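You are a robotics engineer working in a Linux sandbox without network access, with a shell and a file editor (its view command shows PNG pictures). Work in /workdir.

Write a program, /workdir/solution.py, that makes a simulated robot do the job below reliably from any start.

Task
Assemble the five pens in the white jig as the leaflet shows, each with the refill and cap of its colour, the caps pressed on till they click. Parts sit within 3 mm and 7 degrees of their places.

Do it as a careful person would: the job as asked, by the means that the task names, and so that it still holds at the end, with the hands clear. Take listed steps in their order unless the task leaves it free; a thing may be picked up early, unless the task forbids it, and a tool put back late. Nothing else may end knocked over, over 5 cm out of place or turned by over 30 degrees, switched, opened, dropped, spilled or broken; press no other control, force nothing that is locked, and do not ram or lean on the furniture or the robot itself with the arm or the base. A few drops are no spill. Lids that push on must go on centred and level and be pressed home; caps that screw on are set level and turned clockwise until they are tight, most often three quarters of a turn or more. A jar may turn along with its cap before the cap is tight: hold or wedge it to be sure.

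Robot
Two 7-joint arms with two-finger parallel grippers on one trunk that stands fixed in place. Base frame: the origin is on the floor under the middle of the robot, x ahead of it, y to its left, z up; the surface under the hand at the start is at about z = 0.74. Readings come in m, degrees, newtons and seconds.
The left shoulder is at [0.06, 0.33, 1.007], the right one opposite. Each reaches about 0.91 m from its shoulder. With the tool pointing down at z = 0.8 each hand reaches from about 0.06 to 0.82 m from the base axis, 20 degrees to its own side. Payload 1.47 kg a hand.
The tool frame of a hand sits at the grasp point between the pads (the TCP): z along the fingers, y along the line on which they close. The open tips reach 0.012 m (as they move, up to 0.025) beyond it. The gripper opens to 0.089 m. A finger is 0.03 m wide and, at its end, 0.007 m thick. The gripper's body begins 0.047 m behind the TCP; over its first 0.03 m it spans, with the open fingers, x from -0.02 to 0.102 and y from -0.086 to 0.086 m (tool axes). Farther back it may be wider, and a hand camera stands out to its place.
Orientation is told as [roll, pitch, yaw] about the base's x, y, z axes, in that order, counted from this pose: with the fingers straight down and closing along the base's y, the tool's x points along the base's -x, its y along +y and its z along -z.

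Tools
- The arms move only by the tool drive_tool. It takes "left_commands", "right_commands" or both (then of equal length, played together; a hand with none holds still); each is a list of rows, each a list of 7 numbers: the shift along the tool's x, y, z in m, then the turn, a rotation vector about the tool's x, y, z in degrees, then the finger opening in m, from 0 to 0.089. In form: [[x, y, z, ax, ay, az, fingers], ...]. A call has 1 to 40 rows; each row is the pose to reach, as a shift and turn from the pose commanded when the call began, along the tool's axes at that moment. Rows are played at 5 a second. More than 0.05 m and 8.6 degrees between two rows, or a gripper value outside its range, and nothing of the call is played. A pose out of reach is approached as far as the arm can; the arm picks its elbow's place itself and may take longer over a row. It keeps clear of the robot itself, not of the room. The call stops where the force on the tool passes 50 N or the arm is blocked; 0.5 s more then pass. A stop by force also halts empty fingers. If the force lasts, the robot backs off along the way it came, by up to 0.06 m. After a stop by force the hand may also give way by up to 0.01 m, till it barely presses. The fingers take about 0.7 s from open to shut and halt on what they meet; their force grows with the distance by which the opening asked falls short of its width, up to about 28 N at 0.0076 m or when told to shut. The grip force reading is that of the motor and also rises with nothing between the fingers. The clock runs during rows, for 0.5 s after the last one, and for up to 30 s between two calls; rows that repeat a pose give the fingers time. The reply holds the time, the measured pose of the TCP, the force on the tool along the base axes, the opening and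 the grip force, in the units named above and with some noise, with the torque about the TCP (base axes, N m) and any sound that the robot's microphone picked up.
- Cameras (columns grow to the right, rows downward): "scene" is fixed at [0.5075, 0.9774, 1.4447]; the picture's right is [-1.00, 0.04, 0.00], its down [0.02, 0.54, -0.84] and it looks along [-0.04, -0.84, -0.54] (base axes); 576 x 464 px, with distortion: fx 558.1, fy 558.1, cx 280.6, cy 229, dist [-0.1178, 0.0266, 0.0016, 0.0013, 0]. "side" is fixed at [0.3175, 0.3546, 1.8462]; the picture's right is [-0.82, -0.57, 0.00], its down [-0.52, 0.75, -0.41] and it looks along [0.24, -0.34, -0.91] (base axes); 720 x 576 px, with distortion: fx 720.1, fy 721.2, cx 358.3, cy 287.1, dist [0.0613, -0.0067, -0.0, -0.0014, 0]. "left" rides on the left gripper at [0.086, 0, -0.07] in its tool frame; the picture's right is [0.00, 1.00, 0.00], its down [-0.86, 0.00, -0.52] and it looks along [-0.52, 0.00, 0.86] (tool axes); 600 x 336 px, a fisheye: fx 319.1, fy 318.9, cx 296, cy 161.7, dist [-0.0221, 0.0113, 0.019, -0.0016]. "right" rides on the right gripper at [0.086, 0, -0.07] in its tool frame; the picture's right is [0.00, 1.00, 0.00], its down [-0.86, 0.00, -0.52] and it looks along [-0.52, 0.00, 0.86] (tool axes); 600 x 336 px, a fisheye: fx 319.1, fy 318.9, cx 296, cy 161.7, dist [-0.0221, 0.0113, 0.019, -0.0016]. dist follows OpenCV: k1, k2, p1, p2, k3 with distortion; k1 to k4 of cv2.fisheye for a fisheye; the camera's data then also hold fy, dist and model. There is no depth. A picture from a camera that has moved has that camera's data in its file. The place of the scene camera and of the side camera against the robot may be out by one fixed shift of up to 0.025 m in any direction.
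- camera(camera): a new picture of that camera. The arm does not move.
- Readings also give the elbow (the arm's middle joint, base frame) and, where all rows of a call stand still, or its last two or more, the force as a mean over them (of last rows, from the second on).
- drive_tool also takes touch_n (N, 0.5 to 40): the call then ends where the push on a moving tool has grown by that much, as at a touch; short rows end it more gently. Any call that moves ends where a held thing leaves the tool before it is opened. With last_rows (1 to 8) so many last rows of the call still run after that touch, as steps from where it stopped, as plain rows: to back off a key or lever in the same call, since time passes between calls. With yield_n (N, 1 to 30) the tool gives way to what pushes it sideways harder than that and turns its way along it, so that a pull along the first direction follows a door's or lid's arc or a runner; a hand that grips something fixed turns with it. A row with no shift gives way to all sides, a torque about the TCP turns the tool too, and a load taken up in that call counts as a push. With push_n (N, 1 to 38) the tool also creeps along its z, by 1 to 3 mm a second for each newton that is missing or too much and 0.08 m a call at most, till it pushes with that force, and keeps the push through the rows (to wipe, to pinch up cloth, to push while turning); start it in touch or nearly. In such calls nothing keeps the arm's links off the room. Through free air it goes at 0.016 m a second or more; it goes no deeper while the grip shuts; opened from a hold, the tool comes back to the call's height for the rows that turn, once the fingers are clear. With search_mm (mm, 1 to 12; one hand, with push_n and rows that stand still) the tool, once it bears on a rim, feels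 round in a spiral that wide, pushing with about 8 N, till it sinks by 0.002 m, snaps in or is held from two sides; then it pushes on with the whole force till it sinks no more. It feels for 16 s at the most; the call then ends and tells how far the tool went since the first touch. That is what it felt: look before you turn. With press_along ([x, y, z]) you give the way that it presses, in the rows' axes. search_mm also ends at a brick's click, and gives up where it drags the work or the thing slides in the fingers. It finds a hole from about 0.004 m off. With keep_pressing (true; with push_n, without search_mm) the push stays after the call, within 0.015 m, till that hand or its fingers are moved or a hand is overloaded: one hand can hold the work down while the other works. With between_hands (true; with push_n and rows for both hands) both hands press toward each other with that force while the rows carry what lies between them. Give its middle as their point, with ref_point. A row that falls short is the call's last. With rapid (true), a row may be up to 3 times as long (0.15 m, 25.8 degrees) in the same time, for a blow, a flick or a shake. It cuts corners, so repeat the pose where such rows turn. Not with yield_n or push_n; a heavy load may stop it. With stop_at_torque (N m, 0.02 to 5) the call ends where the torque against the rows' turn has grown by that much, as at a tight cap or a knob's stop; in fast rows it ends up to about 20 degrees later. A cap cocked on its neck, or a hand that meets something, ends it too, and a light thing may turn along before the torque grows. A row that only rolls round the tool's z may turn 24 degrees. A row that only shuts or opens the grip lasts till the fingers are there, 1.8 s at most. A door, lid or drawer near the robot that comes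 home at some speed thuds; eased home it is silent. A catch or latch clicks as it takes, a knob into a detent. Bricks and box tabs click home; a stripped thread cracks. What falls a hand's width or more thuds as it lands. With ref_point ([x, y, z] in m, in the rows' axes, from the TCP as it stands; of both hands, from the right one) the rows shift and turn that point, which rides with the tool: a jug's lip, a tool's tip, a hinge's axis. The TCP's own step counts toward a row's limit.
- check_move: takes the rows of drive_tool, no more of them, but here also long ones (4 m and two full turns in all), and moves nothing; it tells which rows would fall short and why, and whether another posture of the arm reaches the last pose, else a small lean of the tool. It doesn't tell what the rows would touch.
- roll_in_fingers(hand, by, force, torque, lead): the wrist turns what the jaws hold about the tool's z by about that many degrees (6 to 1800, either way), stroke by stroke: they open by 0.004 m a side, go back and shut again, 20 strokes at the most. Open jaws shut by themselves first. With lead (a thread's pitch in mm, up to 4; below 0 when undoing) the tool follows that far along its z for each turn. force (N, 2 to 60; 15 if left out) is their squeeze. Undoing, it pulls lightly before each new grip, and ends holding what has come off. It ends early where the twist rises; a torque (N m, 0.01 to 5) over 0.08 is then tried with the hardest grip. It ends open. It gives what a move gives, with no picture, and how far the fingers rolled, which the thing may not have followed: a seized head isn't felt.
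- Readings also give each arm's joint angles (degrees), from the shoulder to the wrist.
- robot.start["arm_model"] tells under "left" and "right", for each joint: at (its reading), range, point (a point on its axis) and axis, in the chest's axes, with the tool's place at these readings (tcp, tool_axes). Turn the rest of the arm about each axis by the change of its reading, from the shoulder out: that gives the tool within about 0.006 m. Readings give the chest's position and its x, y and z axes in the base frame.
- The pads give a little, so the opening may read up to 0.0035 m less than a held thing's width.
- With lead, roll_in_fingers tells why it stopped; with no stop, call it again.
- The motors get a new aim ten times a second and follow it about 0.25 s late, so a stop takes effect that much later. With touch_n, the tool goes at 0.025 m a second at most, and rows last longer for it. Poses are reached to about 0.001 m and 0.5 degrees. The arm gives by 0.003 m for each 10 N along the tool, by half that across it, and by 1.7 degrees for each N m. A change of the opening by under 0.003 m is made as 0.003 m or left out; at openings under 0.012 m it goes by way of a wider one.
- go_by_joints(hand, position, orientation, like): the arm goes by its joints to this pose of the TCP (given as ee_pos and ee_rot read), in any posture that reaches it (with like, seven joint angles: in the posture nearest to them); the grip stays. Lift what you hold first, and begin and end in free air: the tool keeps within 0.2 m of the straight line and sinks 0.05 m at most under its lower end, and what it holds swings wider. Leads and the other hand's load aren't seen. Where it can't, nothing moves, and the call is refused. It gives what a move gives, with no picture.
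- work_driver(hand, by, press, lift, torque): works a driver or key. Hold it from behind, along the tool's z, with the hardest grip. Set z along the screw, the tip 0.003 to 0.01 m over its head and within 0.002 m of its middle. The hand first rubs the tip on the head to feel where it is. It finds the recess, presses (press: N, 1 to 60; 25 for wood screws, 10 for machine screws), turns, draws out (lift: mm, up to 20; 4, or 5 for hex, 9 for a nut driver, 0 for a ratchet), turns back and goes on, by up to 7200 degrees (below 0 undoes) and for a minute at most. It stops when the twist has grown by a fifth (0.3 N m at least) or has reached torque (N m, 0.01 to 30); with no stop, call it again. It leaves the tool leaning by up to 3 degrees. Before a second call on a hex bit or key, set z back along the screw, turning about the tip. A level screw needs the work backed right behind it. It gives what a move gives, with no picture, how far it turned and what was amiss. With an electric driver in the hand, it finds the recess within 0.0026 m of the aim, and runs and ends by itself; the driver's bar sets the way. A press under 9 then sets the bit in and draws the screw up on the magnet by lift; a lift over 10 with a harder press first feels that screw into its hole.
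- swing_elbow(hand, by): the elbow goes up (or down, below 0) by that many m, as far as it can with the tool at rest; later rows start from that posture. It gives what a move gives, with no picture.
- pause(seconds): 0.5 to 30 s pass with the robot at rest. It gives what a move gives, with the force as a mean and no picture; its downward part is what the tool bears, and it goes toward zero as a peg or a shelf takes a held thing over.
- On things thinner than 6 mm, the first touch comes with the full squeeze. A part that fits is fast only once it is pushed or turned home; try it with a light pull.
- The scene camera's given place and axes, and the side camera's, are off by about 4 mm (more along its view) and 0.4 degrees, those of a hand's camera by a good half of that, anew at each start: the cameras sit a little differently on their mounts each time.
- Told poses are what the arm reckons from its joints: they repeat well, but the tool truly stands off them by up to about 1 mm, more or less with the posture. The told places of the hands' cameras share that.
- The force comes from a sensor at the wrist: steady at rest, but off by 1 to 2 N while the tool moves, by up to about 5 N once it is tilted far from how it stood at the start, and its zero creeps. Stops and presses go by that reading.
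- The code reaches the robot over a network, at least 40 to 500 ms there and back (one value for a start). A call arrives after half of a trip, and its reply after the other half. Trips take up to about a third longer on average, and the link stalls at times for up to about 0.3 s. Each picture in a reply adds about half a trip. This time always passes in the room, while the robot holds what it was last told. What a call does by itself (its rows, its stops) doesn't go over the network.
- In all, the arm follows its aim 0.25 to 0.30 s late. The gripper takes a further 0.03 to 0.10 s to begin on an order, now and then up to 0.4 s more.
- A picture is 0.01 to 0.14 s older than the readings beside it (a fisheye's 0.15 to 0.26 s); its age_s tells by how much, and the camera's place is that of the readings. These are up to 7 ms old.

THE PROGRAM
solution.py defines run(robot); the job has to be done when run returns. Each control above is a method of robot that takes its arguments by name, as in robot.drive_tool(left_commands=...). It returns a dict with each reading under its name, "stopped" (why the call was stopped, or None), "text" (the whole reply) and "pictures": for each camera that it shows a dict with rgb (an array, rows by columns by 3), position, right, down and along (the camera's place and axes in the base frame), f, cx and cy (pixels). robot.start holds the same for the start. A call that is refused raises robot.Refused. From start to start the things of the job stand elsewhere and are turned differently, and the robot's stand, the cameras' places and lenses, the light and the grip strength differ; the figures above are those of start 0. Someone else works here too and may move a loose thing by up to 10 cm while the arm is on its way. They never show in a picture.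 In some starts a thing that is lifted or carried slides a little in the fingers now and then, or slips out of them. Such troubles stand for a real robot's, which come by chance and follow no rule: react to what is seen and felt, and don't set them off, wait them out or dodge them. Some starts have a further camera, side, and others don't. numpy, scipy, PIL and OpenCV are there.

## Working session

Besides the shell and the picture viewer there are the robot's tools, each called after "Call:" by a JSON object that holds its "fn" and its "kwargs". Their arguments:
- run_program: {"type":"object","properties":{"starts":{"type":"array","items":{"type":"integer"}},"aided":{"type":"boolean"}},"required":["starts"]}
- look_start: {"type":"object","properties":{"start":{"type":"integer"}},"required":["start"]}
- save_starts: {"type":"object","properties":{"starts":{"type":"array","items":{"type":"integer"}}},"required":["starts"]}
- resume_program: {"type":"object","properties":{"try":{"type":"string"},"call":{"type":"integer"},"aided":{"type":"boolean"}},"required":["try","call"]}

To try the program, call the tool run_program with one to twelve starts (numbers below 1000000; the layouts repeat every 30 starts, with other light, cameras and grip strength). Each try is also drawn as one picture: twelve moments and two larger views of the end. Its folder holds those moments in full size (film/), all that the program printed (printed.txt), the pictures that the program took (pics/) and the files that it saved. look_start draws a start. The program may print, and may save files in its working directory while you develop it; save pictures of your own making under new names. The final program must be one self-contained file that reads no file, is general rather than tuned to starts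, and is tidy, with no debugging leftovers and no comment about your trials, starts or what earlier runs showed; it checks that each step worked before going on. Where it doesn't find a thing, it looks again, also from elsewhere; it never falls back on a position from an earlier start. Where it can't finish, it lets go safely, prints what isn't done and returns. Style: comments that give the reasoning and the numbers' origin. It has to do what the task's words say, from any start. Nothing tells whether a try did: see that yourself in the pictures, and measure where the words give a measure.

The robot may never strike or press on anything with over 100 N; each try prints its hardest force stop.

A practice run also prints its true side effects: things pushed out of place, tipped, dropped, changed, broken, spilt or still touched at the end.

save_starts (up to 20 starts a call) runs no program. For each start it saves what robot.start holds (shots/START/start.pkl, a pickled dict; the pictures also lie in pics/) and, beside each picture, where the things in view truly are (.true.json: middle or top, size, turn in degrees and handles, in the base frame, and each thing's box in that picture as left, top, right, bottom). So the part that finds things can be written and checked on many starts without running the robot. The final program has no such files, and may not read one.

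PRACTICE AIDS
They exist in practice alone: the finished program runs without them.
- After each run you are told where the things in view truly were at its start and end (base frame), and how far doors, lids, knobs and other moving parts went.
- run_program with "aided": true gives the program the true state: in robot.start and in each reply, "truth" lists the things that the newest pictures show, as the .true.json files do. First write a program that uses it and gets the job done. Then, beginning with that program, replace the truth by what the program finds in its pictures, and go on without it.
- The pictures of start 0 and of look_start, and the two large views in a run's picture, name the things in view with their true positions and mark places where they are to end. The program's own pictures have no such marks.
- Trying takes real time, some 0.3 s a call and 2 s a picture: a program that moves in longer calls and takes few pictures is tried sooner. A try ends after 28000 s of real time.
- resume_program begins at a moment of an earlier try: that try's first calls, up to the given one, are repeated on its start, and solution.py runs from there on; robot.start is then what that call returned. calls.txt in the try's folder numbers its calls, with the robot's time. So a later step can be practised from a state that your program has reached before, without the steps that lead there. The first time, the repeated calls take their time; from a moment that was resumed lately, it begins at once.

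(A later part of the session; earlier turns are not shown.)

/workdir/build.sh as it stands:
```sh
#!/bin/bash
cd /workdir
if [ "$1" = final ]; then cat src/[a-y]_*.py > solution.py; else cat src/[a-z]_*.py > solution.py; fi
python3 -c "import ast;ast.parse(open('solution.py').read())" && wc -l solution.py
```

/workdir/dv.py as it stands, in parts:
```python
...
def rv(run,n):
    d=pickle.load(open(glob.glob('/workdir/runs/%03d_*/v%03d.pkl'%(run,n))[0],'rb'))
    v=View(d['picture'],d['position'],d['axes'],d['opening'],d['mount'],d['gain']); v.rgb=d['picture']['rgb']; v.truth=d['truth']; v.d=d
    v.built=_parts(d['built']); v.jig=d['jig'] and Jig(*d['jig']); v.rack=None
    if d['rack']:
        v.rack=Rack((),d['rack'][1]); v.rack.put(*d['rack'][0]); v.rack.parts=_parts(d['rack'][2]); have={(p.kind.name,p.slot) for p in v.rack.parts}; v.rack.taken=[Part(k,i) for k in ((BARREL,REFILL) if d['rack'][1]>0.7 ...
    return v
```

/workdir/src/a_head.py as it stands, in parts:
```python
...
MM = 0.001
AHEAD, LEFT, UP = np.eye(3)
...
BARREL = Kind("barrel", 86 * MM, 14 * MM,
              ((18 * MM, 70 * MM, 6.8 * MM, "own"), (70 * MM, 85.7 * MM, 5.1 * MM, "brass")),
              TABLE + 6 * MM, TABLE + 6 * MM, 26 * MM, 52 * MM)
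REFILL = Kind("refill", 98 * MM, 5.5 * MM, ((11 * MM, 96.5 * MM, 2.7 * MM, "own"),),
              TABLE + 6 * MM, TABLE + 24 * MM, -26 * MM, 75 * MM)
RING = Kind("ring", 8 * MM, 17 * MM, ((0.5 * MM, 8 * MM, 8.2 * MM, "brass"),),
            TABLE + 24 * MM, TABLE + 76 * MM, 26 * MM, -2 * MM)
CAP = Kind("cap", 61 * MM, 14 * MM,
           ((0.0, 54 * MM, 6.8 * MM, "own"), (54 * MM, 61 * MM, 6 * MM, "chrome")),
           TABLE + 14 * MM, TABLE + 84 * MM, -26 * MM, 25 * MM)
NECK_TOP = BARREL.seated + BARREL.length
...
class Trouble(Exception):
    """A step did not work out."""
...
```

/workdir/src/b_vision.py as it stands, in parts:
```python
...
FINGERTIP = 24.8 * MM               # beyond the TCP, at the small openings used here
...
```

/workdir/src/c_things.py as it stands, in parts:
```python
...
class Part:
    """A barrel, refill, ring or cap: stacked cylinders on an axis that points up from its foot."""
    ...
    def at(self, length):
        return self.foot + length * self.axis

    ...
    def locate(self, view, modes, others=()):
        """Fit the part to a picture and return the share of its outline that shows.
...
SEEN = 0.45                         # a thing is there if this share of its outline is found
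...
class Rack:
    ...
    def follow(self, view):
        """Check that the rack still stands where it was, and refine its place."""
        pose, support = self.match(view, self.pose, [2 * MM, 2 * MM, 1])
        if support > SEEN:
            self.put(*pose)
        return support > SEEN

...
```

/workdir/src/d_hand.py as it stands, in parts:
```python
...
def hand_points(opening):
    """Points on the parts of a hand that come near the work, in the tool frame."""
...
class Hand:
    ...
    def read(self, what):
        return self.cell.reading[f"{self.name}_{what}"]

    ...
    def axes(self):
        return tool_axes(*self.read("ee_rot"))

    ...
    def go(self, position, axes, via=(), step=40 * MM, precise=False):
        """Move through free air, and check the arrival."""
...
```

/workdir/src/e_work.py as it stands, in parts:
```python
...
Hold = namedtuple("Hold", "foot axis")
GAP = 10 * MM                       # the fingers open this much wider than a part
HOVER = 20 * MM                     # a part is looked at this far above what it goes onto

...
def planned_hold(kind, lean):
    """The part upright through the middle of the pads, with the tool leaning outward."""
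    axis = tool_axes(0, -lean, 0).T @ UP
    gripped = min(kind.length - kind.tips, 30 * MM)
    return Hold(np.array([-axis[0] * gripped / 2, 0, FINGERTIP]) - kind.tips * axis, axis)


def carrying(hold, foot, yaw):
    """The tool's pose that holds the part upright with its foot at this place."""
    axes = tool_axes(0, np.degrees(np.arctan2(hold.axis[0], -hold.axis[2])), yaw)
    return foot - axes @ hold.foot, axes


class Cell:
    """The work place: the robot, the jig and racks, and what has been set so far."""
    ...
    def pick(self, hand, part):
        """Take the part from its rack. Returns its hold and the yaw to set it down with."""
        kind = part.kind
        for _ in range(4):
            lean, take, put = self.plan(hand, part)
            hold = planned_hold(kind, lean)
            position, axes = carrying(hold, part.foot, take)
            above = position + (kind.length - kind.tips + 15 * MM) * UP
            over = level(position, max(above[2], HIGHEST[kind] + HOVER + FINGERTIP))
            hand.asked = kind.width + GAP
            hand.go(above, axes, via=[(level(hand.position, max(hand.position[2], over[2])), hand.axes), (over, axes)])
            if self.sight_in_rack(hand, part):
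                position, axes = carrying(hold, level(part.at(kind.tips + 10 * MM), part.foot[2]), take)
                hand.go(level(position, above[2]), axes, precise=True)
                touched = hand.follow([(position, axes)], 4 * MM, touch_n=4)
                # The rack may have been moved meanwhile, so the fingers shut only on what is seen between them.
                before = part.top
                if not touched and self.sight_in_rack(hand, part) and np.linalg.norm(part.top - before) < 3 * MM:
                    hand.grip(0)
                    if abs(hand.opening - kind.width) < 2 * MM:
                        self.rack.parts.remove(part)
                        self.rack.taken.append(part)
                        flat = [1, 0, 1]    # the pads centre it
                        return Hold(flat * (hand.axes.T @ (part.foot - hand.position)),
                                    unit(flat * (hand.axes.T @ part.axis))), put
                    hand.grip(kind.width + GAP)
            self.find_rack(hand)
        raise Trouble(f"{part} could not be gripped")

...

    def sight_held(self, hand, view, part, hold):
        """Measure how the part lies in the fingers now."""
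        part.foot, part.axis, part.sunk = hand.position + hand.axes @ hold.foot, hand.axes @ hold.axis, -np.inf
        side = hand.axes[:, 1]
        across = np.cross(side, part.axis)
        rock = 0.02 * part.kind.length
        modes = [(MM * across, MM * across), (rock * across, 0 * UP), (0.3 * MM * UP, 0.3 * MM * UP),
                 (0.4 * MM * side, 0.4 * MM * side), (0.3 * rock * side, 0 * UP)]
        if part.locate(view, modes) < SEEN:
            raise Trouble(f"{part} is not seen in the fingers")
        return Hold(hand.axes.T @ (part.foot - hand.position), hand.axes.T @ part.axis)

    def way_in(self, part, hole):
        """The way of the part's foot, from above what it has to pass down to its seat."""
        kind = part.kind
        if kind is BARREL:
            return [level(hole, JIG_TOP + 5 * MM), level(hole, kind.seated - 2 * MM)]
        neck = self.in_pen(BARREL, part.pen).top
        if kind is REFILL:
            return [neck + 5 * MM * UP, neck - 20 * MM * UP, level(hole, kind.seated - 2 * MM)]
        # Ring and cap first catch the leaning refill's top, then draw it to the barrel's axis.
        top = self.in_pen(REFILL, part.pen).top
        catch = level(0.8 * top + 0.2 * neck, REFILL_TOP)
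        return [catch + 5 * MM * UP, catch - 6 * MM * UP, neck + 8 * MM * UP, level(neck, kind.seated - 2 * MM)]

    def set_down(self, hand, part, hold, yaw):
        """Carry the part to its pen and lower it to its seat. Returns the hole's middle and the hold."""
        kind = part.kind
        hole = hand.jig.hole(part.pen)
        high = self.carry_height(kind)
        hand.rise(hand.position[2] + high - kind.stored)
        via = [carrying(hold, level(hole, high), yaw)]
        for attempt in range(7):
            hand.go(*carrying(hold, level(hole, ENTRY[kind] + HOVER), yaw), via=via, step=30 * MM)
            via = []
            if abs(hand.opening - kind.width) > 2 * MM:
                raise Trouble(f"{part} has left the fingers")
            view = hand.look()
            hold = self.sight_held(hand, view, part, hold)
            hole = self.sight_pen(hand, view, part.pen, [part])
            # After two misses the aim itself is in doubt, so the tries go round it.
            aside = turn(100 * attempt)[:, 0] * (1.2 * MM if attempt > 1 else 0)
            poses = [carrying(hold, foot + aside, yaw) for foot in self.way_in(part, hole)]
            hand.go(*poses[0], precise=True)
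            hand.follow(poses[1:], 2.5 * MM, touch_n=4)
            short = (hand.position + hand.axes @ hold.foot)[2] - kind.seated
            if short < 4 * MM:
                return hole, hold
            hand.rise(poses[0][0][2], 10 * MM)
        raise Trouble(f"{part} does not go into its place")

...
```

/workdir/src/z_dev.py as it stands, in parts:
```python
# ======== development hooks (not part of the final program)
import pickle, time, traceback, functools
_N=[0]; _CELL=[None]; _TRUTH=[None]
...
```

View /workdir/tmp/a.png

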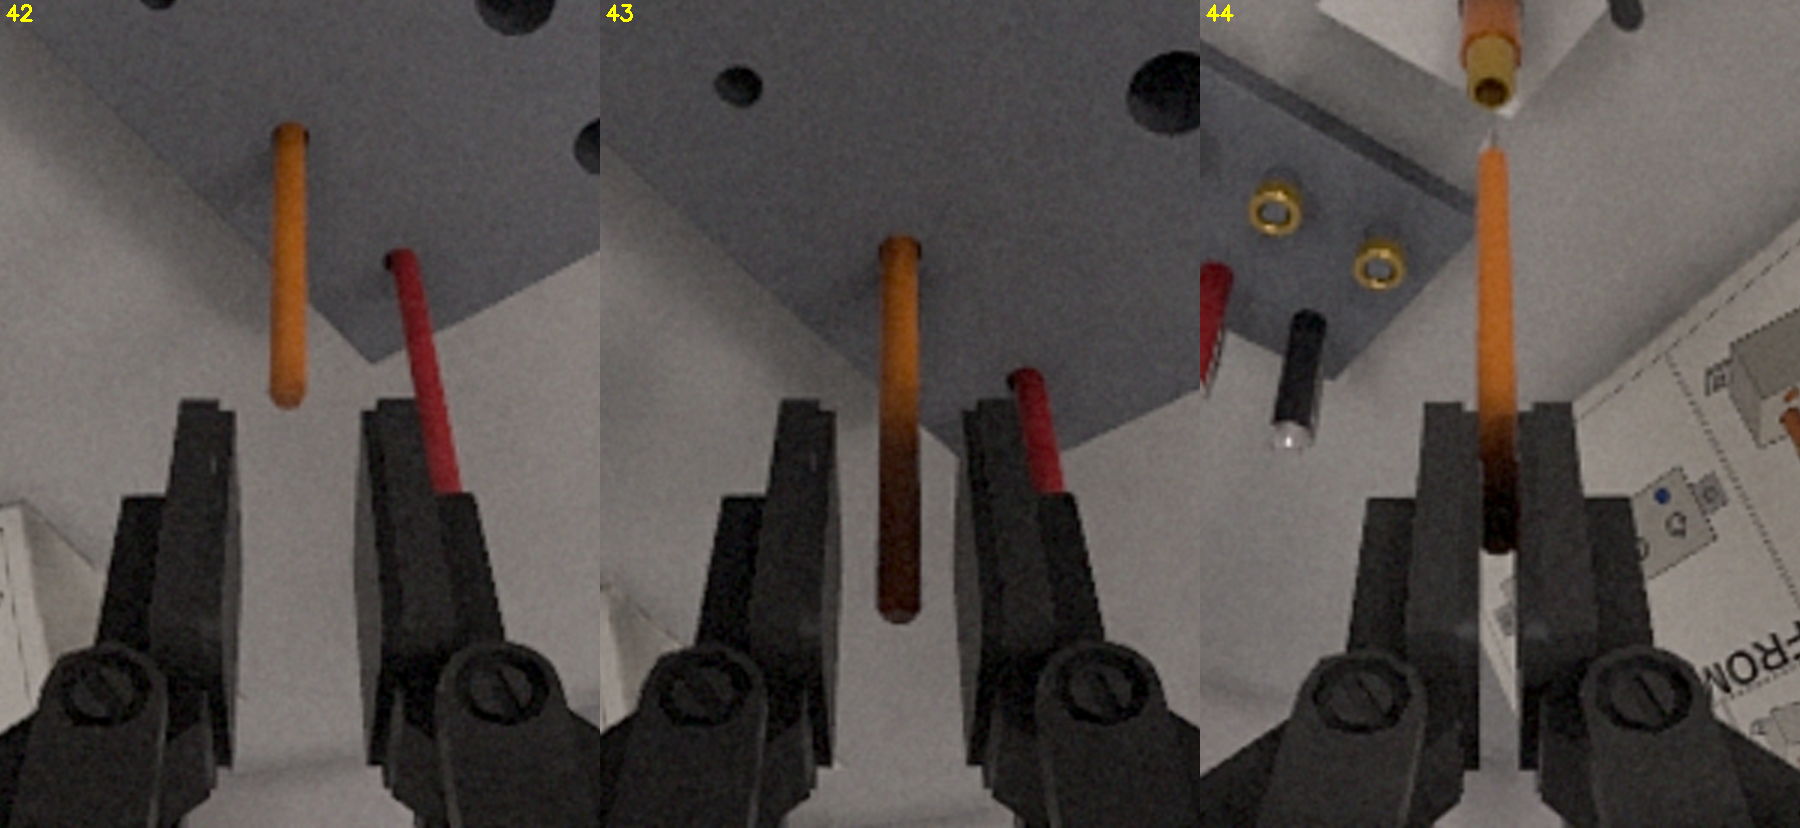

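```bash
cd /workdir && grep -vE "look|assemble" runs/013_start0/log.txt | sed -n '5,112p' | cut -c1-175
```

```text
  33.0 plan the barrel of pen 2 -> (0, -25, -45) 
  36.4 follow -> True [ 0.6315  0.2427 12.0876]
  36.4    locate the barrel of pen 2 0.94 dfoot [ 0. -0.  0.] dtop [-0.  0. -0.] tilt 0.0 true-est [ 1.2 -0.4  0. ] tilt 0
  44.9    drive 15 {'touch_n': 4} [0.5475 0.2509 0.8229] [-0.5, 0.0, -25.1] F [0.1, 0.0, 0.1] op 0.0235  
  44.9 follow -> True [ 0.6319  0.2428 12.3865]
  44.9    locate the barrel of pen 2 0.85 dfoot [0. 0. 0.] dtop [-0.1  0.1 -0. ] tilt 0.1 true-est [ 0.9 -0.1  0. ] tilt 0
  46.8 pick the barrel of pen 2 -> (foot [-0.5  0.  77. ] lean -0.1 side -0.0, -45) 
  52.4    locate the barrel of pen 2 0.85 dfoot [0.  0.4 0. ] dtop [ 0. -0.  0.] tilt 0.5 true-est [ 0.5 -0.1  0.4] tilt 1
  52.4 sight_held the barrel of pen 2 -> foot [-0.2  0.3 77. ] lean 0.1 side -0.2 
  62.3    drive 23 {'touch_n': 4} [0.6363 0.0199 0.8226] [0.4, -0.1, -45.1] F [2.2, -0.7, 2.5] op 0.0139  
  62.3 set_down the barrel of pen 2 -> ([0.6368 0.0198 0.79  ], foot [-0.2  0.3 77. ] lean 0.1 side -0.2) 
  66.4    locate the barrel of pen 2 0.89 dfoot [0.4 0.1 0. ] dtop [ 0.   0.1 -0. ] tilt 0.2 true-est [ 1.1 -0.   0. ] tilt 0
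  66.4 plan the barrel of pen 4 -> (4, -25, -50) 
  70.0 follow -> True [ 0.6313  0.2428 12.4946]
  70.0    locate the barrel of pen 4 0.78 dfoot [-0.  -0.1  0. ] dtop [ 0.2  0.2 -0. ] tilt 0.3 true-est [1.3 0.4 0. ] tilt 0
  77.2    drive 15 {'touch_n': 4} [0.5865 0.2599 0.8221] [-0.1, -4.0, -25.2] F [-0.2, -0.3, 0.0] op 0.0241  
  77.2 follow -> True [ 0.6316  0.2427 12.4049]
  77.2    locate the barrel of pen 4 0.79 dfoot [-0. -0.  0.] dtop [ 0.2  0.1 -0. ] tilt 0.2 true-est [0.9 0.5 0. ] tilt 0
  79.1 pick the barrel of pen 4 -> (foot [ 4.7 -0.  76.1] lean 4.1 side 0.0, -50) 
  85.1    locate the barrel of pen 4 0.96 dfoot [-0.3 -0.1 -0.1] dtop [-0.3  0.3 -0.1] tilt 0.5 true-est [ 1.   0.3 -0.3] tilt 1
  85.1 sight_held the barrel of pen 4 -> foot [ 4.9 -0.3 76.2] lean 3.9 side 0.2 
  93.6    drive 23 {'touch_n': 4} [ 0.6367 -0.0595  0.8223] [-0.2, -3.7, -50.4] F [-0.4, 0.0, 2.6] op 0.0139  
  93.6 set_down the barrel of pen 4 -> ([ 0.6364 -0.0598  0.79  ], foot [ 4.9 -0.3 76.2] lean 3.9 side 0.2) 
  94.9    drive 3 {} [ 0.6367 -0.0595  0.8223] [-0.2, -4.4, -49.8] F [-0.6, 0.2, 3.2] op 0.0139  
  97.7    locate the barrel of pen 4 0.88 dfoot [ 0.1 -0.3  0. ] dtop [ 0.2 -0.2 -0. ] tilt 0.1 true-est [1.4 0.3 0. ] tilt 0
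  97.7 plan the barrel of pen 5 -> (8, -25, -45) 
 101.7 follow -> True [ 0.6318  0.2426 12.545 ]
 101.7    locate the barrel of pen 5 0.87 dfoot [0.1 0.1 0. ] dtop [-0.1  0.4 -0. ] tilt 0.2 true-est [0.9 0.8 0. ] tilt 0
 110.2    drive 15 {'touch_n': 4} [0.6245 0.2692 0.8234] [0.4, -8.2, -24.6] F [-0.6, 0.0, 0.0] op 0.0235  
 110.2 follow -> True [ 0.6316  0.2426 12.5231]
 110.2    locate the barrel of pen 5 0.79 dfoot [0.1 0.1 0. ] dtop [ 0.2  0.2 -0. ] tilt 0.1 true-est [0.9 0.9 0. ] tilt 0
 112.1 pick the barrel of pen 5 -> (foot [ 9.3 -0.  76.9] lean 8.4 side 0.0, -45) 
 118.6    locate the barrel of pen 5 0.80 dfoot [-0.1 -0.1 -0. ] dtop [ 0.3  0.3 -0. ] tilt 0.6 true-est [1.3 0.  0.3] tilt 1
 118.6 sight_held the barrel of pen 5 -> foot [ 9.3 -0.2 76.9] lean 8.3 side 0.4 
 128.3    drive 23 {'touch_n': 4} [ 0.6358 -0.0988  0.8236] [0.1, -8.3, -45.1] F [-0.4, 0.2, 2.4] op 0.0139  
 128.3 set_down the barrel of pen 5 -> ([ 0.6367 -0.1     0.79  ], foot [ 9.3 -0.2 76.9] lean 8.3 side 0.4) 
 132.5    locate the barrel of pen 5 0.86 dfoot [0.4 0.1 0. ] dtop [-0.   0.5 -0. ] tilt 0.4 true-est [ 1.1 -0.3  0. ] tilt 0
 132.5 plan the barrel of pen 1 -> (0, -25, -45) 
 136.5 follow -> True [ 0.6322  0.2424 12.847 ]
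 136.5    locate the barrel of pen 1 0.99 dfoot [0.  0.1 0. ] dtop [-0.   0.2 -0. ] tilt 0.1 true-est [0.6 0.2 0. ] tilt 0
 145.0    drive 15 {'touch_n': 4} [0.6654 0.2766 0.8228] [0.3, -0.2, -24.8] F [0.2, 0.1, 0.0] op 0.0241  
 145.0 follow -> True [ 0.6318  0.2427 12.8438]
 145.0    locate the barrel of pen 1 0.87 dfoot [0.1 0.1 0. ] dtop [-0.2  0.2 -0. ] tilt 0.2 true-est [ 1.1 -0.2  0. ] tilt 0
 146.8 pick the barrel of pen 1 -> (foot [ 0.8 -0.  76.7] lean -0.0 side 0.0, -45) 
 152.3    locate the barrel of pen 1 1.00 dfoot [ 0.4 -0.8 -0. ] dtop [ 0.4 -0.4 -0. ] tilt 0.2 true-est [0.7 0.3 0.5] tilt 0
 152.3 sight_held the barrel of pen 1 -> foot [ 0.  -0.3 76.7] lean -0.1 side 0.2 
 161.8    drive 23 {'touch_n': 4} [0.637  0.0594 0.8227] [0.0, 0.0, -45.3] F [0.5, -0.8, 0.6] op 0.0139 stopped in row 22 (left hand): the force on the tool changed by as muc 
 161.8 set_down the barrel of pen 1 -> ([0.6368 0.0597 0.79  ], foot [ 0.  -0.3 76.7] lean -0.1 side 0.2) 
 166.0    locate the barrel of pen 1 0.95 dfoot [ 0.2 -0.1  0. ] dtop [ 0.  0. -0.] tilt 0.2 true-est [1.3 0.2 0. ] tilt 0
 166.0 plan the barrel of pen 3 -> (0, -20, -50) 
 169.2 follow -> True [ 0.6325  0.2422 13.0724]
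 169.2    locate the barrel of pen 3 0.88 dfoot [ 0.  -0.1  0. ] dtop [-0.4 -0.2 -0. ] tilt 0.3 true-est [0.7 0.5 0. ] tilt 0
 177.7    drive 15 {'touch_n': 4} [0.7049 0.285  0.8225] [-0.4, -0.1, -19.8] F [0.2, -0.1, 0.0] op 0.0241  
 177.7 follow -> True [ 0.6325  0.2421 13.0431]
 177.7    locate the barrel of pen 3 0.79 dfoot [ 0. -0.  0.] dtop [-0.4  0.  -0. ] tilt 0.3 true-est [0.6 0.6 0. ] tilt 0
 179.5 pick the barrel of pen 3 -> (foot [ 0.6  0.  76.7] lean -0.1 side -0.0, -50) 
 186.8    locate the barrel of pen 3 0.97 dfoot [0.3 0.3 0. ] dtop [0.2 0.1 0. ] tilt 0.3 true-est [ 0.6  0.  -0.1] tilt 1
 186.8 sight_held the barrel of pen 3 -> foot [ 0.7  0.5 76.7] lean -0.1 side -0.2 
 196.4    drive 23 {'touch_n': 4} [ 0.6376 -0.0212  0.8228] [0.1, 0.4, -49.7] F [0.7, -0.5, 0.5] op 0.0139 stopped in row 22 (left hand): the force on the tool changed by as m
 196.4 set_down the barrel of pen 3 -> ([ 0.6367 -0.0202  0.79  ], foot [ 0.7  0.5 76.7] lean -0.1 side -0.2) 
 200.6    locate the barrel of pen 3 0.76 dfoot [ 0.2 -0.2  0. ] dtop [ 0.1  0.1 -0. ] tilt 0.3 true-est [1.3 0.2 0. ] tilt 0
 200.6 plan the refill of pen 4 -> (8, -35, -50) 
 203.9 follow -> True [ 0.6329  0.2434 12.5216]
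 203.9    locate the refill of pen 4 0.96 dfoot [-0.2 -0.3  0. ] dtop [-2.2  1.9 -0. ] tilt 1.7 true-est [0.8 0.5 0. ] tilt 1
 211.8    drive 12 {'touch_n': 4} [0.5569 0.2032 0.8454] [0.0, -8.1, -35.3] F [0.2, -0.2, 0.4] op 0.0148  
 211.8 follow -> True [ 0.6332  0.2434 12.5433]
 211.8    locate the refill of pen 4 0.96 dfoot [-0.2 -0.4  0. ] dtop [-2.7  2.2 -0.1] tilt 2.1 true-est [0.7 0.4 0. ] tilt 1
 213.5 pick the refill of pen 4 -> (foot [ 9.8 -0.  99.2] lean 6.2 side 0.0, -50) 
 219.6    locate the refill of pen 4 1.00 dfoot [-1.1  0.8  0.1] dtop [ 0.1 -0.2  0.1] tilt 1.0 true-est [1.2 0.4 0.7] tilt 1
 219.6 sight_held the refill of pen 4 -> foot [11.  -0.3 99. ] lean 7.0 side 0.1 
 219.6    locate the barrel of pen 4 0.81 dfoot [ 0.3 -0.1  0. ] dtop [ 0.2 -0.2 -0. ] tilt 0.1 true-est [1.2 0.3 0. ] tilt 0
 228.5    drive 33 {'touch_n': 4} [ 0.6369 -0.0593  0.8634] [0.0, -6.9, -49.7] F [-0.1, -0.5, 0.3] op 0.0055 stopped in row 32 (left hand): the force on the tool changed by as
 228.5 set_down the refill of pen 4 -> ([ 0.6366 -0.0602  0.79  ], foot [11.  -0.3 99. ] lean 7.0 side 0.1) 
 231.1    locate the barrel of pen 4 0.84 dfoot [-0.  -0.2  0. ] dtop [ 0.4 -0.2 -0. ] tilt 0.3 true-est [1.1 0.2 0. ] tilt 0
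 231.1    locate the refill of pen 4 0.90 dfoot [0.1 0.2 0. ] dtop [-0.3  0.7 -0. ] tilt 0.3 true-est [ 1.  -0.3  0. ] tilt 0
 231.1 plan the refill of pen 1 -> (0, -30, -45) 
 234.6 follow -> True [ 0.6328  0.2436 12.6268]
 234.6    locate the refill of pen 1 0.98 dfoot [-0.1 -0.2  0. ] dtop [-0.1  2.4 -0. ] tilt 1.6 true-est [0.7 0.4 0. ] tilt 2
 242.3    drive 12 {'touch_n': 4} [0.5998 0.2113 0.8459] [0.2, 0.2, -30.1] F [-0.3, -0.2, -0.1] op 0.0159  
 242.3 follow -> True [ 0.6326  0.2432 12.5323]
 242.3    locate the refill of pen 1 1.00 dfoot [-0.1 -0.3  0. ] dtop [-0.2  2.5 -0. ] tilt 1.6 true-est [1.  0.7 0. ] tilt 2
 244.2 pick the refill of pen 1 -> (foot [ -0.9  -0.  100.1] lean -1.1 side 0.0, -45) 
 249.5    locate the refill of pen 1 1.00 dfoot [-0.5  0.4 -0. ] dtop [-0.2  0.2 -0. ] tilt 0.1 true-est [ 0.4 -0.5 -0.6] tilt 1
 249.5 sight_held the refill of pen 1 -> foot [-2.000e-01 -1.000e-01  1.001e+02] lean -0.8 side 0.0 
 249.5    locate the barrel of pen 1 0.96 dfoot [0.5 0.2 0. ] dtop [ 0.  0. -0.] tilt 0.3 true-est [0.9 0.  0. ] tilt 0
 258.2    drive 32 {'touch_n': 4} [0.6377 0.0587 0.8641] [0.0, 1.0, -45.3] F [0.3, -0.3, 0.4] op 0.0055 stopped in row 31 (left hand): the force on the tool changed by as muc 
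 258.2 set_down the refill of pen 1 -> ([0.6368 0.0599 0.79  ], foot [-2.000e-01 -1.000e-01  1.001e+02] lean -0.8 side 0.0) 
 260.9    locate the barrel of pen 1 0.92 dfoot [-0.  -0.1  0. ] dtop [ 0.1 -0.  -0. ] tilt 0.1 true-est [1.1 0.2 0. ] tilt 0
 260.9    locate the refill of pen 1 1.00 dfoot [-0.  0.  0.] dtop [-0.7  0.8 -0. ] tilt 0.6 true-est [ 0.4 -0.2  0. ] tilt 0
 260.9 plan the refill of pen 3 -> (4, -30, -50) 
 263.8 follow -> True [ 0.6324  0.244  12.1137]
 263.8    locate the refill of pen 3 0.98 dfoot [-0.  -0.1  0. ] dtop [ 0.6  2.8 -0. ] tilt 1.7 true-est [0.9 0.  0. ] tilt 2
 268.8    drive 12 {'touch_n': 4} [0.6371 0.2215 0.8455] [0.0, -4.0, -30.0] F [0.1, -0.4, 0.1] op 0.0159  
 268.8 follow -> True [ 0.6331  0.2442 12.3914]
 268.8    locate the refill of pen 3 0.98 dfoot [-0.2 -0.4  0. ] dtop [-0.1  2.4 -0. ] tilt 1.6 true-est [0.5 0.2 0. ] tilt 2
 270.5 pick the refill of pen 3 -> (foot [  4.1  -0.  100.2] lean 3.1 side 0.0, -50) 
 276.4    locate the refill of pen 3 1.00 dfoot [-0.6  0.7 -0.1] dtop [-0.7  0.9 -0.1] tilt 0.2 true-est [1.3 0.1 0.4] tilt 0
 276.4 sight_held the refill of pen 3 -> foot [  5.1  -0.  100.2] lean 3.0 side 0.1 
 276.4    locate the barrel of pen 3 0.90 dfoot [-0.1 -0.5  0. ] dtop [ 0.1  0.1 -0. ] tilt 0.4 true-est [1.4 0.2 0. ] tilt 0
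 287.9    drive 32 {'touch_n': 4} [ 0.6369 -0.0202  0.864 ] [0.0, -3.1, -50.0] F [-0.2, -0.6, 2.7] op 0.0055  
 287.9 set_down the refill of pen 3 -> ([ 0.6366 -0.02    0.79  ], foot [  5.1  -0.  100.2] lean 3.0 side 0.1) 
 290.6    locate the barrel of pen 3 0.86 dfoot [-0.  -0.2  0. ] dtop [ 0.1 -0.  -0. ] tilt 0.2 true-est [1.4 0.3 0. ] tilt 0
 290.6    locate the refill of pen 3 0.98 dfoot [-0. -0.  0.] dtop [-0.5 -0.5 -0. ] tilt 0.2 true-est [ 1.6 -0.5  0. ] tilt 0
 290.6 plan the refill of pen 5 -> (12, -25, -55) 
 294.1 follow -> True [ 0.6323  0.2441 12.046 ]
 294.1    locate the refill of pen 5 1.00 dfoot [0.1 0.1 0. ] dtop [ 1.2 -1.1 -0. ] tilt 1.0 true-est [0.5 0.4 0. ] tilt 2
 301.7    drive 12 {'touch_n': 4} [0.6758 0.2266 0.8461] [0.0, -11.9, -25.0] F [-0.4, 0.0, 0.1] op 0.0159  
 301.7 follow -> True [ 0.6326  0.2438 11.9455]
```

```bash
cd /workdir && python3 - <<'E'
s=open('src/a_head.py').read()
s=s.replace("26 * MM, 52 * MM)","26 * MM, 48 * MM)").replace("-26 * MM, 75 * MM)","-26 * MM, 72 * MM)").replace("26 * MM, -2 * MM)","26 * MM, -6.5 * MM)").replace("-26 * MM, 25 * MM)","-26 * MM, 22 * MM)")
open('src/a_head.py','w').write(s)
s=open('src/e_work.py').read()
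a=s.index("    gripped = min(kind.length"); b=s.index("def carrying")
s=s[:a]+'''    middle = (max(kind.tips, 0) + min(kind.length, kind.tips + 30 * MM)) / 2     # of what is gripped
    # The corner of the pad on the camera's side is the hand's lowest point.
    corner = np.array([15 * MM, 0, FINGERTIP])
    depth = (middle - kind.tips + corner @ axis) / axis[2]
    return Hold(depth * UP - middle * axis, axis)


'''+s[b:]
a=s.index("    def sight_held"); b=s.index("    def way_in")
s=s[:a]+'''    def sight_held(self, hand, view, part, hold, bumped):
        """Measure how the part lies in the fingers now.

        One camera cannot tell every motion from every other. But a part slides
        downward, by its weight, and a bump turns it about where it is gripped.
        """
        part.foot, part.axis, part.sunk = hand.position + hand.axes @ hold.foot, hand.axes @ hold.axis, -np.inf
        side, length = hand.axes[:, 1], part.kind.length
        across = np.cross(side, part.axis)
        pivot = (max((hold.foot[2] - FINGERTIP) / -hold.axis[2], 0) + length) / 2
        swing = np.radians(4 if bumped else 1) * across
        modes = [(6 * MM * UP, 6 * MM * UP), (-pivot * swing, (length - pivot) * swing),
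                 (0.5 * MM * across, 0.5 * MM * across), (0.4 * MM * side, 0.4 * MM * side),
                 (0.005 * length * side, 0 * UP)]
        if part.locate(view, modes) < SEEN:
            raise Trouble(f"{part} is not seen in the fingers")
        return Hold(hand.axes.T @ (part.foot - hand.position), hand.axes.T @ part.axis)

'''+s[b:]
s=s.replace("hold = self.sight_held(hand, view, part, hold)","hold = self.sight_held(hand, view, part, hold, attempt > 0)")
s=s.replace('''            hand.go(*poses[0], precise=True)
            hand.follow(poses[1:], 2.5 * MM, touch_n=4)
''','''            hand.go(*poses[0], precise=True)
            hand.follow(poses[1:], 3 * MM, touch_n=4)
''')
s=s.replace("JIG_TOP + 5 * MM), level","JIG_TOP + 10 * MM), level").replace("[neck + 5 * MM * UP,","[neck + 10 * MM * UP,").replace("[catch + 5 * MM * UP,","[catch + 10 * MM * UP,")
s=s.replace("HOVER = 20 * MM ","HOVER = 25 * MM ")
s=s.replace("hand.follow([(position, axes)], 4 * MM, touch_n=4)","hand.follow([(position, axes)], 5 * MM, touch_n=4)")
s=s.replace("part.at(kind.tips + 10 * MM)","part.at(min(kind.tips + 12 * MM, kind.length))")
open('src/e_work.py','w').write(s)
E
sed -i 's/^import pickle, time, traceback, functools/import pickle, time, traceback, functools\nnp.set_printoptions(suppress=True)/' src/z_dev.py
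cat > tmp/t3.py <<'E'
import sys; sys.path.insert(0,'/workdir')
from dv import *
for k in (BARREL,REFILL,RING,CAP):
    for l in (0,12,28):
        h=planned_hold(k,l); p,a=carrying(h,np.zeros(3),0); print(k.name,l,(h.foot*1000).round(1),(p*1000).round(1),((p+hand_points(0.02)@a.T)[:,2].min()*1000).round(1))
class H: pass
v=rv(13,44); h=H(); h.position,h.axes=v.position,v.axes
p=Part(REFILL,3); p.tint=rv(13,43).rack.parts[0].tint
ax=np.array([-np.sin(np.radians(12.7)),0,-np.cos(np.radians(12.7))])
r=Cell.sight_held(None,h,v,p,Hold(np.array([19.5,0,98.2])/1000,ax),False); print(r,p.at(0.049),[t['centre'] for t in v.truth if 'refill' in t['name']])
E
python3 tmp/t3.py; ./build.sh
```

```text
barrel 0 [ 0.   0.  72.8] [ 0.   0.  72.8] 47.8
barrel 12 [13.1  0.  74.3] [-2.6  0.  75.4] 47.8
barrel 28 [29.6  0.  71.4] [-7.4  0.  76.9] 47.8
refill 0 [ 0.   0.  96.8] [ 0.   0.  96.8] 71.8
refill 12 [17.7  0.  97.8] [-3.1  0.  99.4] 71.8
refill 28 [39.9  0.  93.1] [ -8.5   0.  100.9] 71.8
ring 0 [ 0.   0.  18.3] [ 0.   0.  18.3] -6.7
ring 12 [ 0.8  0.  21.2] [-3.6  0.  20.9] -6.7
ring 28 [ 1.9  0.  24.4] [-9.8  0.  22.4] -6.7
cap 0 [ 0.   0.  46.8] [ 0.   0.  46.8] 21.8
cap 12 [ 7.7  0.  48.8] [-2.6  0.  49.4] 21.8
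cap 28 [17.4  0.  48.5] [-7.4  0.  50.9] 21.8
Hold(foot=array([ 0.01996407, -0.00046811,  0.10856389]), axis=array([-0.19997749,  0.00308842, -0.97979563])) [ 0.63819876 -0.10115768  0.89159281] [[0.637, 0.06, 0.813], [0.717, 0.237, 0.795], [0.638, -0.021, 0.813], [0.638, -0.06, 0.813], [0.639, -0.101, 0.892]]
1083 solution.py
```

```bash
cd /workdir && ls && wc -l src/*.py solution.py && cat src/a_head.py src/b_vision.py
```

```text
build.sh
cam0.py
dv.py
geo1.py
geo2.py
geo3.py
lib0.py
pics
reach.py
runs
shots
solution.py
src
start0
sv.py
tmp
up.py
    76 src/a_head.py
   207 src/b_vision.py
   244 src/c_things.py
   129 src/d_hand.py
   370 src/e_work.py
    57 src/z_dev.py
  1083 solution.py
  2166 total
"""Assemble five pens in the white jig: barrels, refills, centre rings, caps.

Everything is found with the two hand cameras. Each camera is first calibrated
on the jig; after that the known shapes of the kit are fitted to the edges in
its pictures. The left hand sets the barrels and refills, the right hand the
rings and caps. Lengths are in m and angles in degrees, in the base frame
unless said otherwise.
"""
import copy
import itertools
from collections import namedtuple

import cv2
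import numpy as np
from scipy.optimize import least_squares, linear_sum_assignment
from scipy.spatial.transform import Rotation

MM = 0.001
AHEAD, LEFT, UP = np.eye(3)

# ---------------------------------------------------------------- the kit
# Sizes are those of the kit, measured by triangulation and by touch.
TABLE = 0.740
PENS = 5
PITCH = 40 * MM                     # between neighbours, in the jig and in both racks
JIG_TOP = TABLE + 50 * MM
JIG_SIZE = (70 * MM, 205 * MM)
HOLE_RADIUS, DOT_RADIUS = 7.5 * MM, 6 * MM
DOT_OFFSET = 23.5 * MM              # from each hole to its colour dot
RACK_SIZE = (210 * MM, 100 * MM)

# sections: (from, to, radius, paint) along the axis, counted from the foot.
# stored, seated: height of the foot in the rack and in the finished pen.
# side: the row's place across its rack. tips: where the fingertips end, from the foot.
Kind = namedtuple("Kind", "name length width sections stored seated side tips")
BARREL = Kind("barrel", 86 * MM, 14 * MM,
              ((18 * MM, 70 * MM, 6.8 * MM, "own"), (70 * MM, 85.7 * MM, 5.1 * MM, "brass")),
              TABLE + 6 * MM, TABLE + 6 * MM, 26 * MM, 48 * MM)
REFILL = Kind("refill", 98 * MM, 5.5 * MM, ((11 * MM, 96.5 * MM, 2.7 * MM, "own"),),
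              TABLE + 6 * MM, TABLE + 24 * MM, -26 * MM, 72 * MM)
RING = Kind("ring", 8 * MM, 17 * MM, ((0.5 * MM, 8 * MM, 8.2 * MM, "brass"),),
            TABLE + 24 * MM, TABLE + 76 * MM, 26 * MM, -6.5 * MM)
CAP = Kind("cap", 61 * MM, 14 * MM,
           ((0.0, 54 * MM, 6.8 * MM, "own"), (54 * MM, 61 * MM, 6 * MM, "chrome")),
           TABLE + 14 * MM, TABLE + 84 * MM, -26 * MM, 22 * MM)
NECK_TOP = BARREL.seated + BARREL.length
REFILL_TOP = REFILL.seated + REFILL.length

# A tint is the direction in RGB along which a surface stands out from grey surroundings.
DARK = -np.ones(3) / 3
BRASS = np.array([0.55, 0.25, -0.8])


class Trouble(Exception):
    """A step did not work out."""


def unit(vector):
    return vector / np.linalg.norm(vector)


def level(point, height):
    return np.array([point[0], point[1], height])


def turn(yaw):
    """The rotation about the vertical by this angle."""
    cos, sin = np.cos(np.radians(yaw)), np.sin(np.radians(yaw))
    return np.array([[cos, -sin, 0.0], [sin, cos, 0.0], [0.0, 0.0, 1.0]])


def tool_axes(roll, pitch, yaw):
    """The tool's axes, as columns, for an orientation as the robot tells it."""
    return Rotation.from_euler("xyz", [roll, pitch, yaw], degrees=True).as_matrix() @ np.diag([-1.0, 1, -1])


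# ---------------------------------------------------------------- pictures and edges
FINGERTIP = 24.8 * MM               # beyond the TCP, at the small openings used here
WIDE = 0.089                        # the full opening

# A finger as boxes in the tool frame, in mm: half width in x, y from the pad's face, z.
FINGER_BOXES = ((15.5, (0, 8), (-15, 25.5)), (11, (0, 15), (-20, 17.5)),
                (17, (1, 22), (-50, -13)), (15, (10, 55), (-70, -28)))

# An outline is a line of points on the edge of a convex thing whose middle is `inside`.
Outline = namedtuple("Outline", "view points inside tint solid")


class View:
    """A picture of a hand's fisheye camera, with the hand's pose at that time."""

    def __init__(self, picture, position, axes, opening, mount, gain):
        self.raw = cv2.GaussianBlur(picture["rgb"].astype(np.float32), (0, 0), 0.8)
        self.gain = gain
        self.position, self.axes, self.opening = position, axes, opening
        self.focal = np.array([picture["f"], picture.get("fy", picture["f"])])
        self.centre = np.array([picture["cx"], picture["cy"]])
        self.dist = np.asarray(picture["dist"], float)
        left, _, right = np.linalg.svd([picture["right"], picture["down"], picture["along"]])
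        self.told = np.asarray(picture["position"], float), left @ right
        self.place(mount)
        self.free = self.finger_mask()

    def place(self, mount):
        """Correct the told camera pose by a shift and a rotation vector in its own axes."""
        eye, frame = self.told
        self.eye = eye + mount[:3] @ frame
        self.frame = Rotation.from_rotvec(mount[3:], degrees=True).as_matrix().T @ frame

    def mounted(self, mount):
        other = copy.copy(self)
        other.place(mount)
        return other

    def project(self, points):
        local = (points - self.eye) @ self.frame.T
        radius = np.hypot(local[..., 0], local[..., 1]) + 1e-12
        angle = np.arctan2(radius, local[..., 2])
        square, k = np.minimum(angle, 1.3) ** 2, self.dist
        angle = angle * (1 + square * (k[0] + square * (k[1] + square * (k[2] + square * k[3]))))
        return local[..., :2] * (angle / radius)[..., None] * self.focal + self.centre

    def finger_mask(self):
        """1 where the picture shows neither the fingers nor its own border."""
        mask = np.zeros(self.raw.shape[:2], np.uint8)
        mask[2:-2, 2:-2] = 1
        for side, (half, across, along) in itertools.product((-1, 1), FINGER_BOXES):
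            corners = np.array(list(itertools.product((-half, half), across, along))) * MM
            corners[:, 1] = side * (corners[:, 1] + self.opening / 2)
            corners[:, 2] -= 12 * MM * (self.opening / WIDE) ** 3      # open fingers draw back
            pixels = self.project(self.position + corners @ self.axes.T)
            cv2.fillConvexPoly(mask, cv2.convexHull(np.round(pixels).astype(np.int32)), 0)
        return mask

    @staticmethod
    def lookup(image, pixels, method):
        grid = pixels.reshape(len(pixels), -1, 2).astype(np.float32)
        return cv2.remap(image, grid, None, method).reshape(pixels.shape[:-1] + image.shape[2:])

    def colours(self, pixels):
        return self.lookup(self.raw, pixels, cv2.INTER_LINEAR) * self.gain

    def shows(self, pixels):
        return self.lookup(self.free, pixels, cv2.INTER_NEAREST) > 0

    def plan(self, height, middle, half, step):
        """The picture as a map of a level plane: its points, colours and where they are seen."""
        ticks = np.arange(-half, half, step)
        x, y = np.meshgrid(middle[0] + ticks, middle[1] + ticks, indexing="ij")
        points = np.stack([x, y, np.full_like(x, height)], -1)
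        pixels = self.project(points)
        return points, self.colours(pixels), self.shows(pixels)


def behind(eye, points, solids):
    """Which points lie behind one of the cylinders (foot, axis, from, to, radius)."""
    hidden = np.zeros(len(points), bool)
    ray = points - eye
    for foot, axis, low, high, radius in solids:
        start, rise = (eye - foot) @ axis, ray @ axis + 1e-12
        ends = np.sort([(low - start) / rise, (high - start) / rise], axis=0)
        first, last = np.maximum(ends[0], 0), np.minimum(ends[1], 0.995)
        origin, flat = eye - foot - start * axis, ray - rise[:, None] * axis
        nearest = np.clip(-(flat @ origin) / (flat ** 2).sum(1), first, last)
        hidden |= (first < last) & (np.linalg.norm(origin + nearest[:, None] * flat, axis=1) < radius + 0.5 * MM)
    return hidden


class Edges:
    """The visible points of some outlines, with their outward normals in the pictures."""

    def __init__(self, outlines, parts=()):
        solids = {key: solid for part in parts for key, solid in part.solids().items()}
        self.groups, normals, tints, keep = [], [], [], []
        for line in outlines:
            view = line.view
            pixels = view.project(line.points)
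            along = np.gradient(pixels, axis=0)
            normal = along[:, ::-1] * [1, -1] / (np.linalg.norm(along, axis=1)[:, None] + 1e-9)
            normal *= np.sign(np.mean(np.sum(normal * (pixels - view.project(line.inside)), axis=1)))
            others = [solid for key, solid in solids.items() if key != line.solid]
            seen = view.shows(pixels + 2.5 * normal) & view.shows(pixels - 2.5 * normal)
            keep.append(seen & ~behind(view.eye, line.points, others))
            normals.append(normal)
            tints.append(np.tile(line.tint, (len(pixels), 1)))
            self.groups += [id(view.raw)] * len(pixels)
        self.keep = np.concatenate(keep)
        self.views = {id(line.view.raw): line.view for line in outlines}
        self.groups = np.array(self.groups)[self.keep]
        self.normals, self.tints = np.vstack(normals)[self.keep], np.vstack(tints)[self.keep]
        self.pixels = self.locate(outlines)

    def locate(self, outlines):
        return np.vstack([line.view.project(line.points) for line in outlines])[self.keep]

    def fall(self, pixels):
        """How much each point's tint falls off across the outline, at places (points, tries, 2)."""
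        result = np.zeros(pixels.shape[:2])
        for key, view in self.views.items():
            rows = self.groups == key
            if rows.any():
                inner, outer = (pixels[rows] + side * 1.25 * self.normals[rows, None] for side in (-1, 1))
                change = np.einsum("ntc,nc->nt", view.colours(inner) - view.colours(outer), self.tints[rows])
                result[rows] = change * (view.shows(inner) & view.shows(outer))
        return result

    def measure(self, reach):
        """The way to the strongest edge along each normal, in pixels, and its weight."""
        steps = np.arange(-reach - 1, reach + 1.01, 0.25)
        fall = self.fall(self.pixels[:, None] + steps[:, None] * self.normals[:, None])
        best = fall.argmax(axis=1)
        strength = fall.max(axis=1)
        peak = np.maximum(fall - 0.7 * strength[:, None], 1e-9) * (np.abs(steps - steps[best, None]) <= 2)
        offset = peak @ steps / peak.sum(axis=1)
        # Grain makes falls of up to about 4 grey levels; 15 is a clear edge.
        return offset, np.clip((strength - 4) / 11, 0, 1) * (np.abs(steps[best]) <= reach)

    def support(self):
        """The share of the points that have an edge within 1.2 pixels."""
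        if len(self.pixels) < 8:
            return 0.0
        offset, weight = self.measure(2.0)
        return float(np.mean(np.minimum(2 * weight, 1) * (np.abs(offset) < 1.2)))


def fit(trace, spread, search=True):
    """Find the values, about 0 +- spread, at which a model lies on the pictures' edges.

    A random search that narrows down on the sum of the edges' strengths finds
    the right edges; robust least squares on their distances then refines it.
    trace(values) gives the model's outlines and the parts that may hide them.
    Returns the values and the share of the outlines that was found.
    """
    spread = np.asarray(spread, float)
    random = np.random.default_rng(0)

    def linearise(at):
        edges = Edges(*trace(at * spread))
        slopes = [(edges.locate(trace((at + 0.01 * step) * spread)[0]) - edges.pixels) / 0.01
                  for step in np.eye(len(at))]
        return edges, np.stack(slopes, axis=-1)

    at = np.zeros(len(spread))
    for width in (1.0, 0.4, 0.15) if search else ():
        edges, slopes = linearise(at)
        if len(edges.pixels) < 8:
            return at * spread, 0.0
        tries = np.vstack([0 * at, width * random.normal(size=(1500, len(at)))])
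        fall = edges.fall(edges.pixels[:, None] + np.einsum("npk,tk->ntp", slopes, tries))
        score = np.tanh(fall / 15).mean(axis=0) - 0.01 * ((at + tries) ** 2).sum(axis=1)
        at = at + tries[score.argmax()]
    for reach in (3.0, 2.0, 2.0):
        edges, slopes = linearise(at)
        if len(edges.pixels) < 8:
            return at * spread, 0.0
        offset, weight = edges.measure(reach)
        across = np.einsum("np,npk->nk", edges.normals, slopes)
        step = np.zeros(len(at))
        for _ in range(6):
            trust = weight / (1 + ((offset - across @ step) / (0.3 * reach)) ** 2)
            step = np.linalg.solve((across.T * trust) @ across + np.eye(len(at)), (across.T * trust) @ offset - at)
        at = at + step
    return at * spread, Edges(*trace(at * spread)).support()


def sweep(points, response, inside, outside, yaws, count):
    """The best few (x, y, yaw) for a pattern of spots on a map: high response inside, low outside."""
    step = points[1, 0, 0] - points[0, 0, 0]
    half = int(np.linalg.norm(np.vstack([inside, outside]), axis=1).max() / step) + 1
    scores = []
    for yaw in yaws:
        kernel = np.zeros((2 * half + 1, 2 * half + 1), np.float32)
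        for spots, weight in ((inside, 1 / len(inside)), (outside, -1 / len(outside))):
            cells = np.round(spots @ turn(yaw)[:2, :2].T / step).astype(int) + half
            np.add.at(kernel, tuple(cells.T), weight)
        scores.append(cv2.filter2D(response.astype(np.float32), -1, kernel, borderType=cv2.BORDER_CONSTANT))
    best, turns = np.max(scores, axis=0), np.argmax(scores, axis=0)
    for _ in range(count):
        cell = np.unravel_index(best.argmax(), best.shape)
        yield points[cell][0], points[cell][1], yaws[turns[cell]]
        best[np.linalg.norm(points - points[cell], axis=-1) < 0.03] = -np.inf
```

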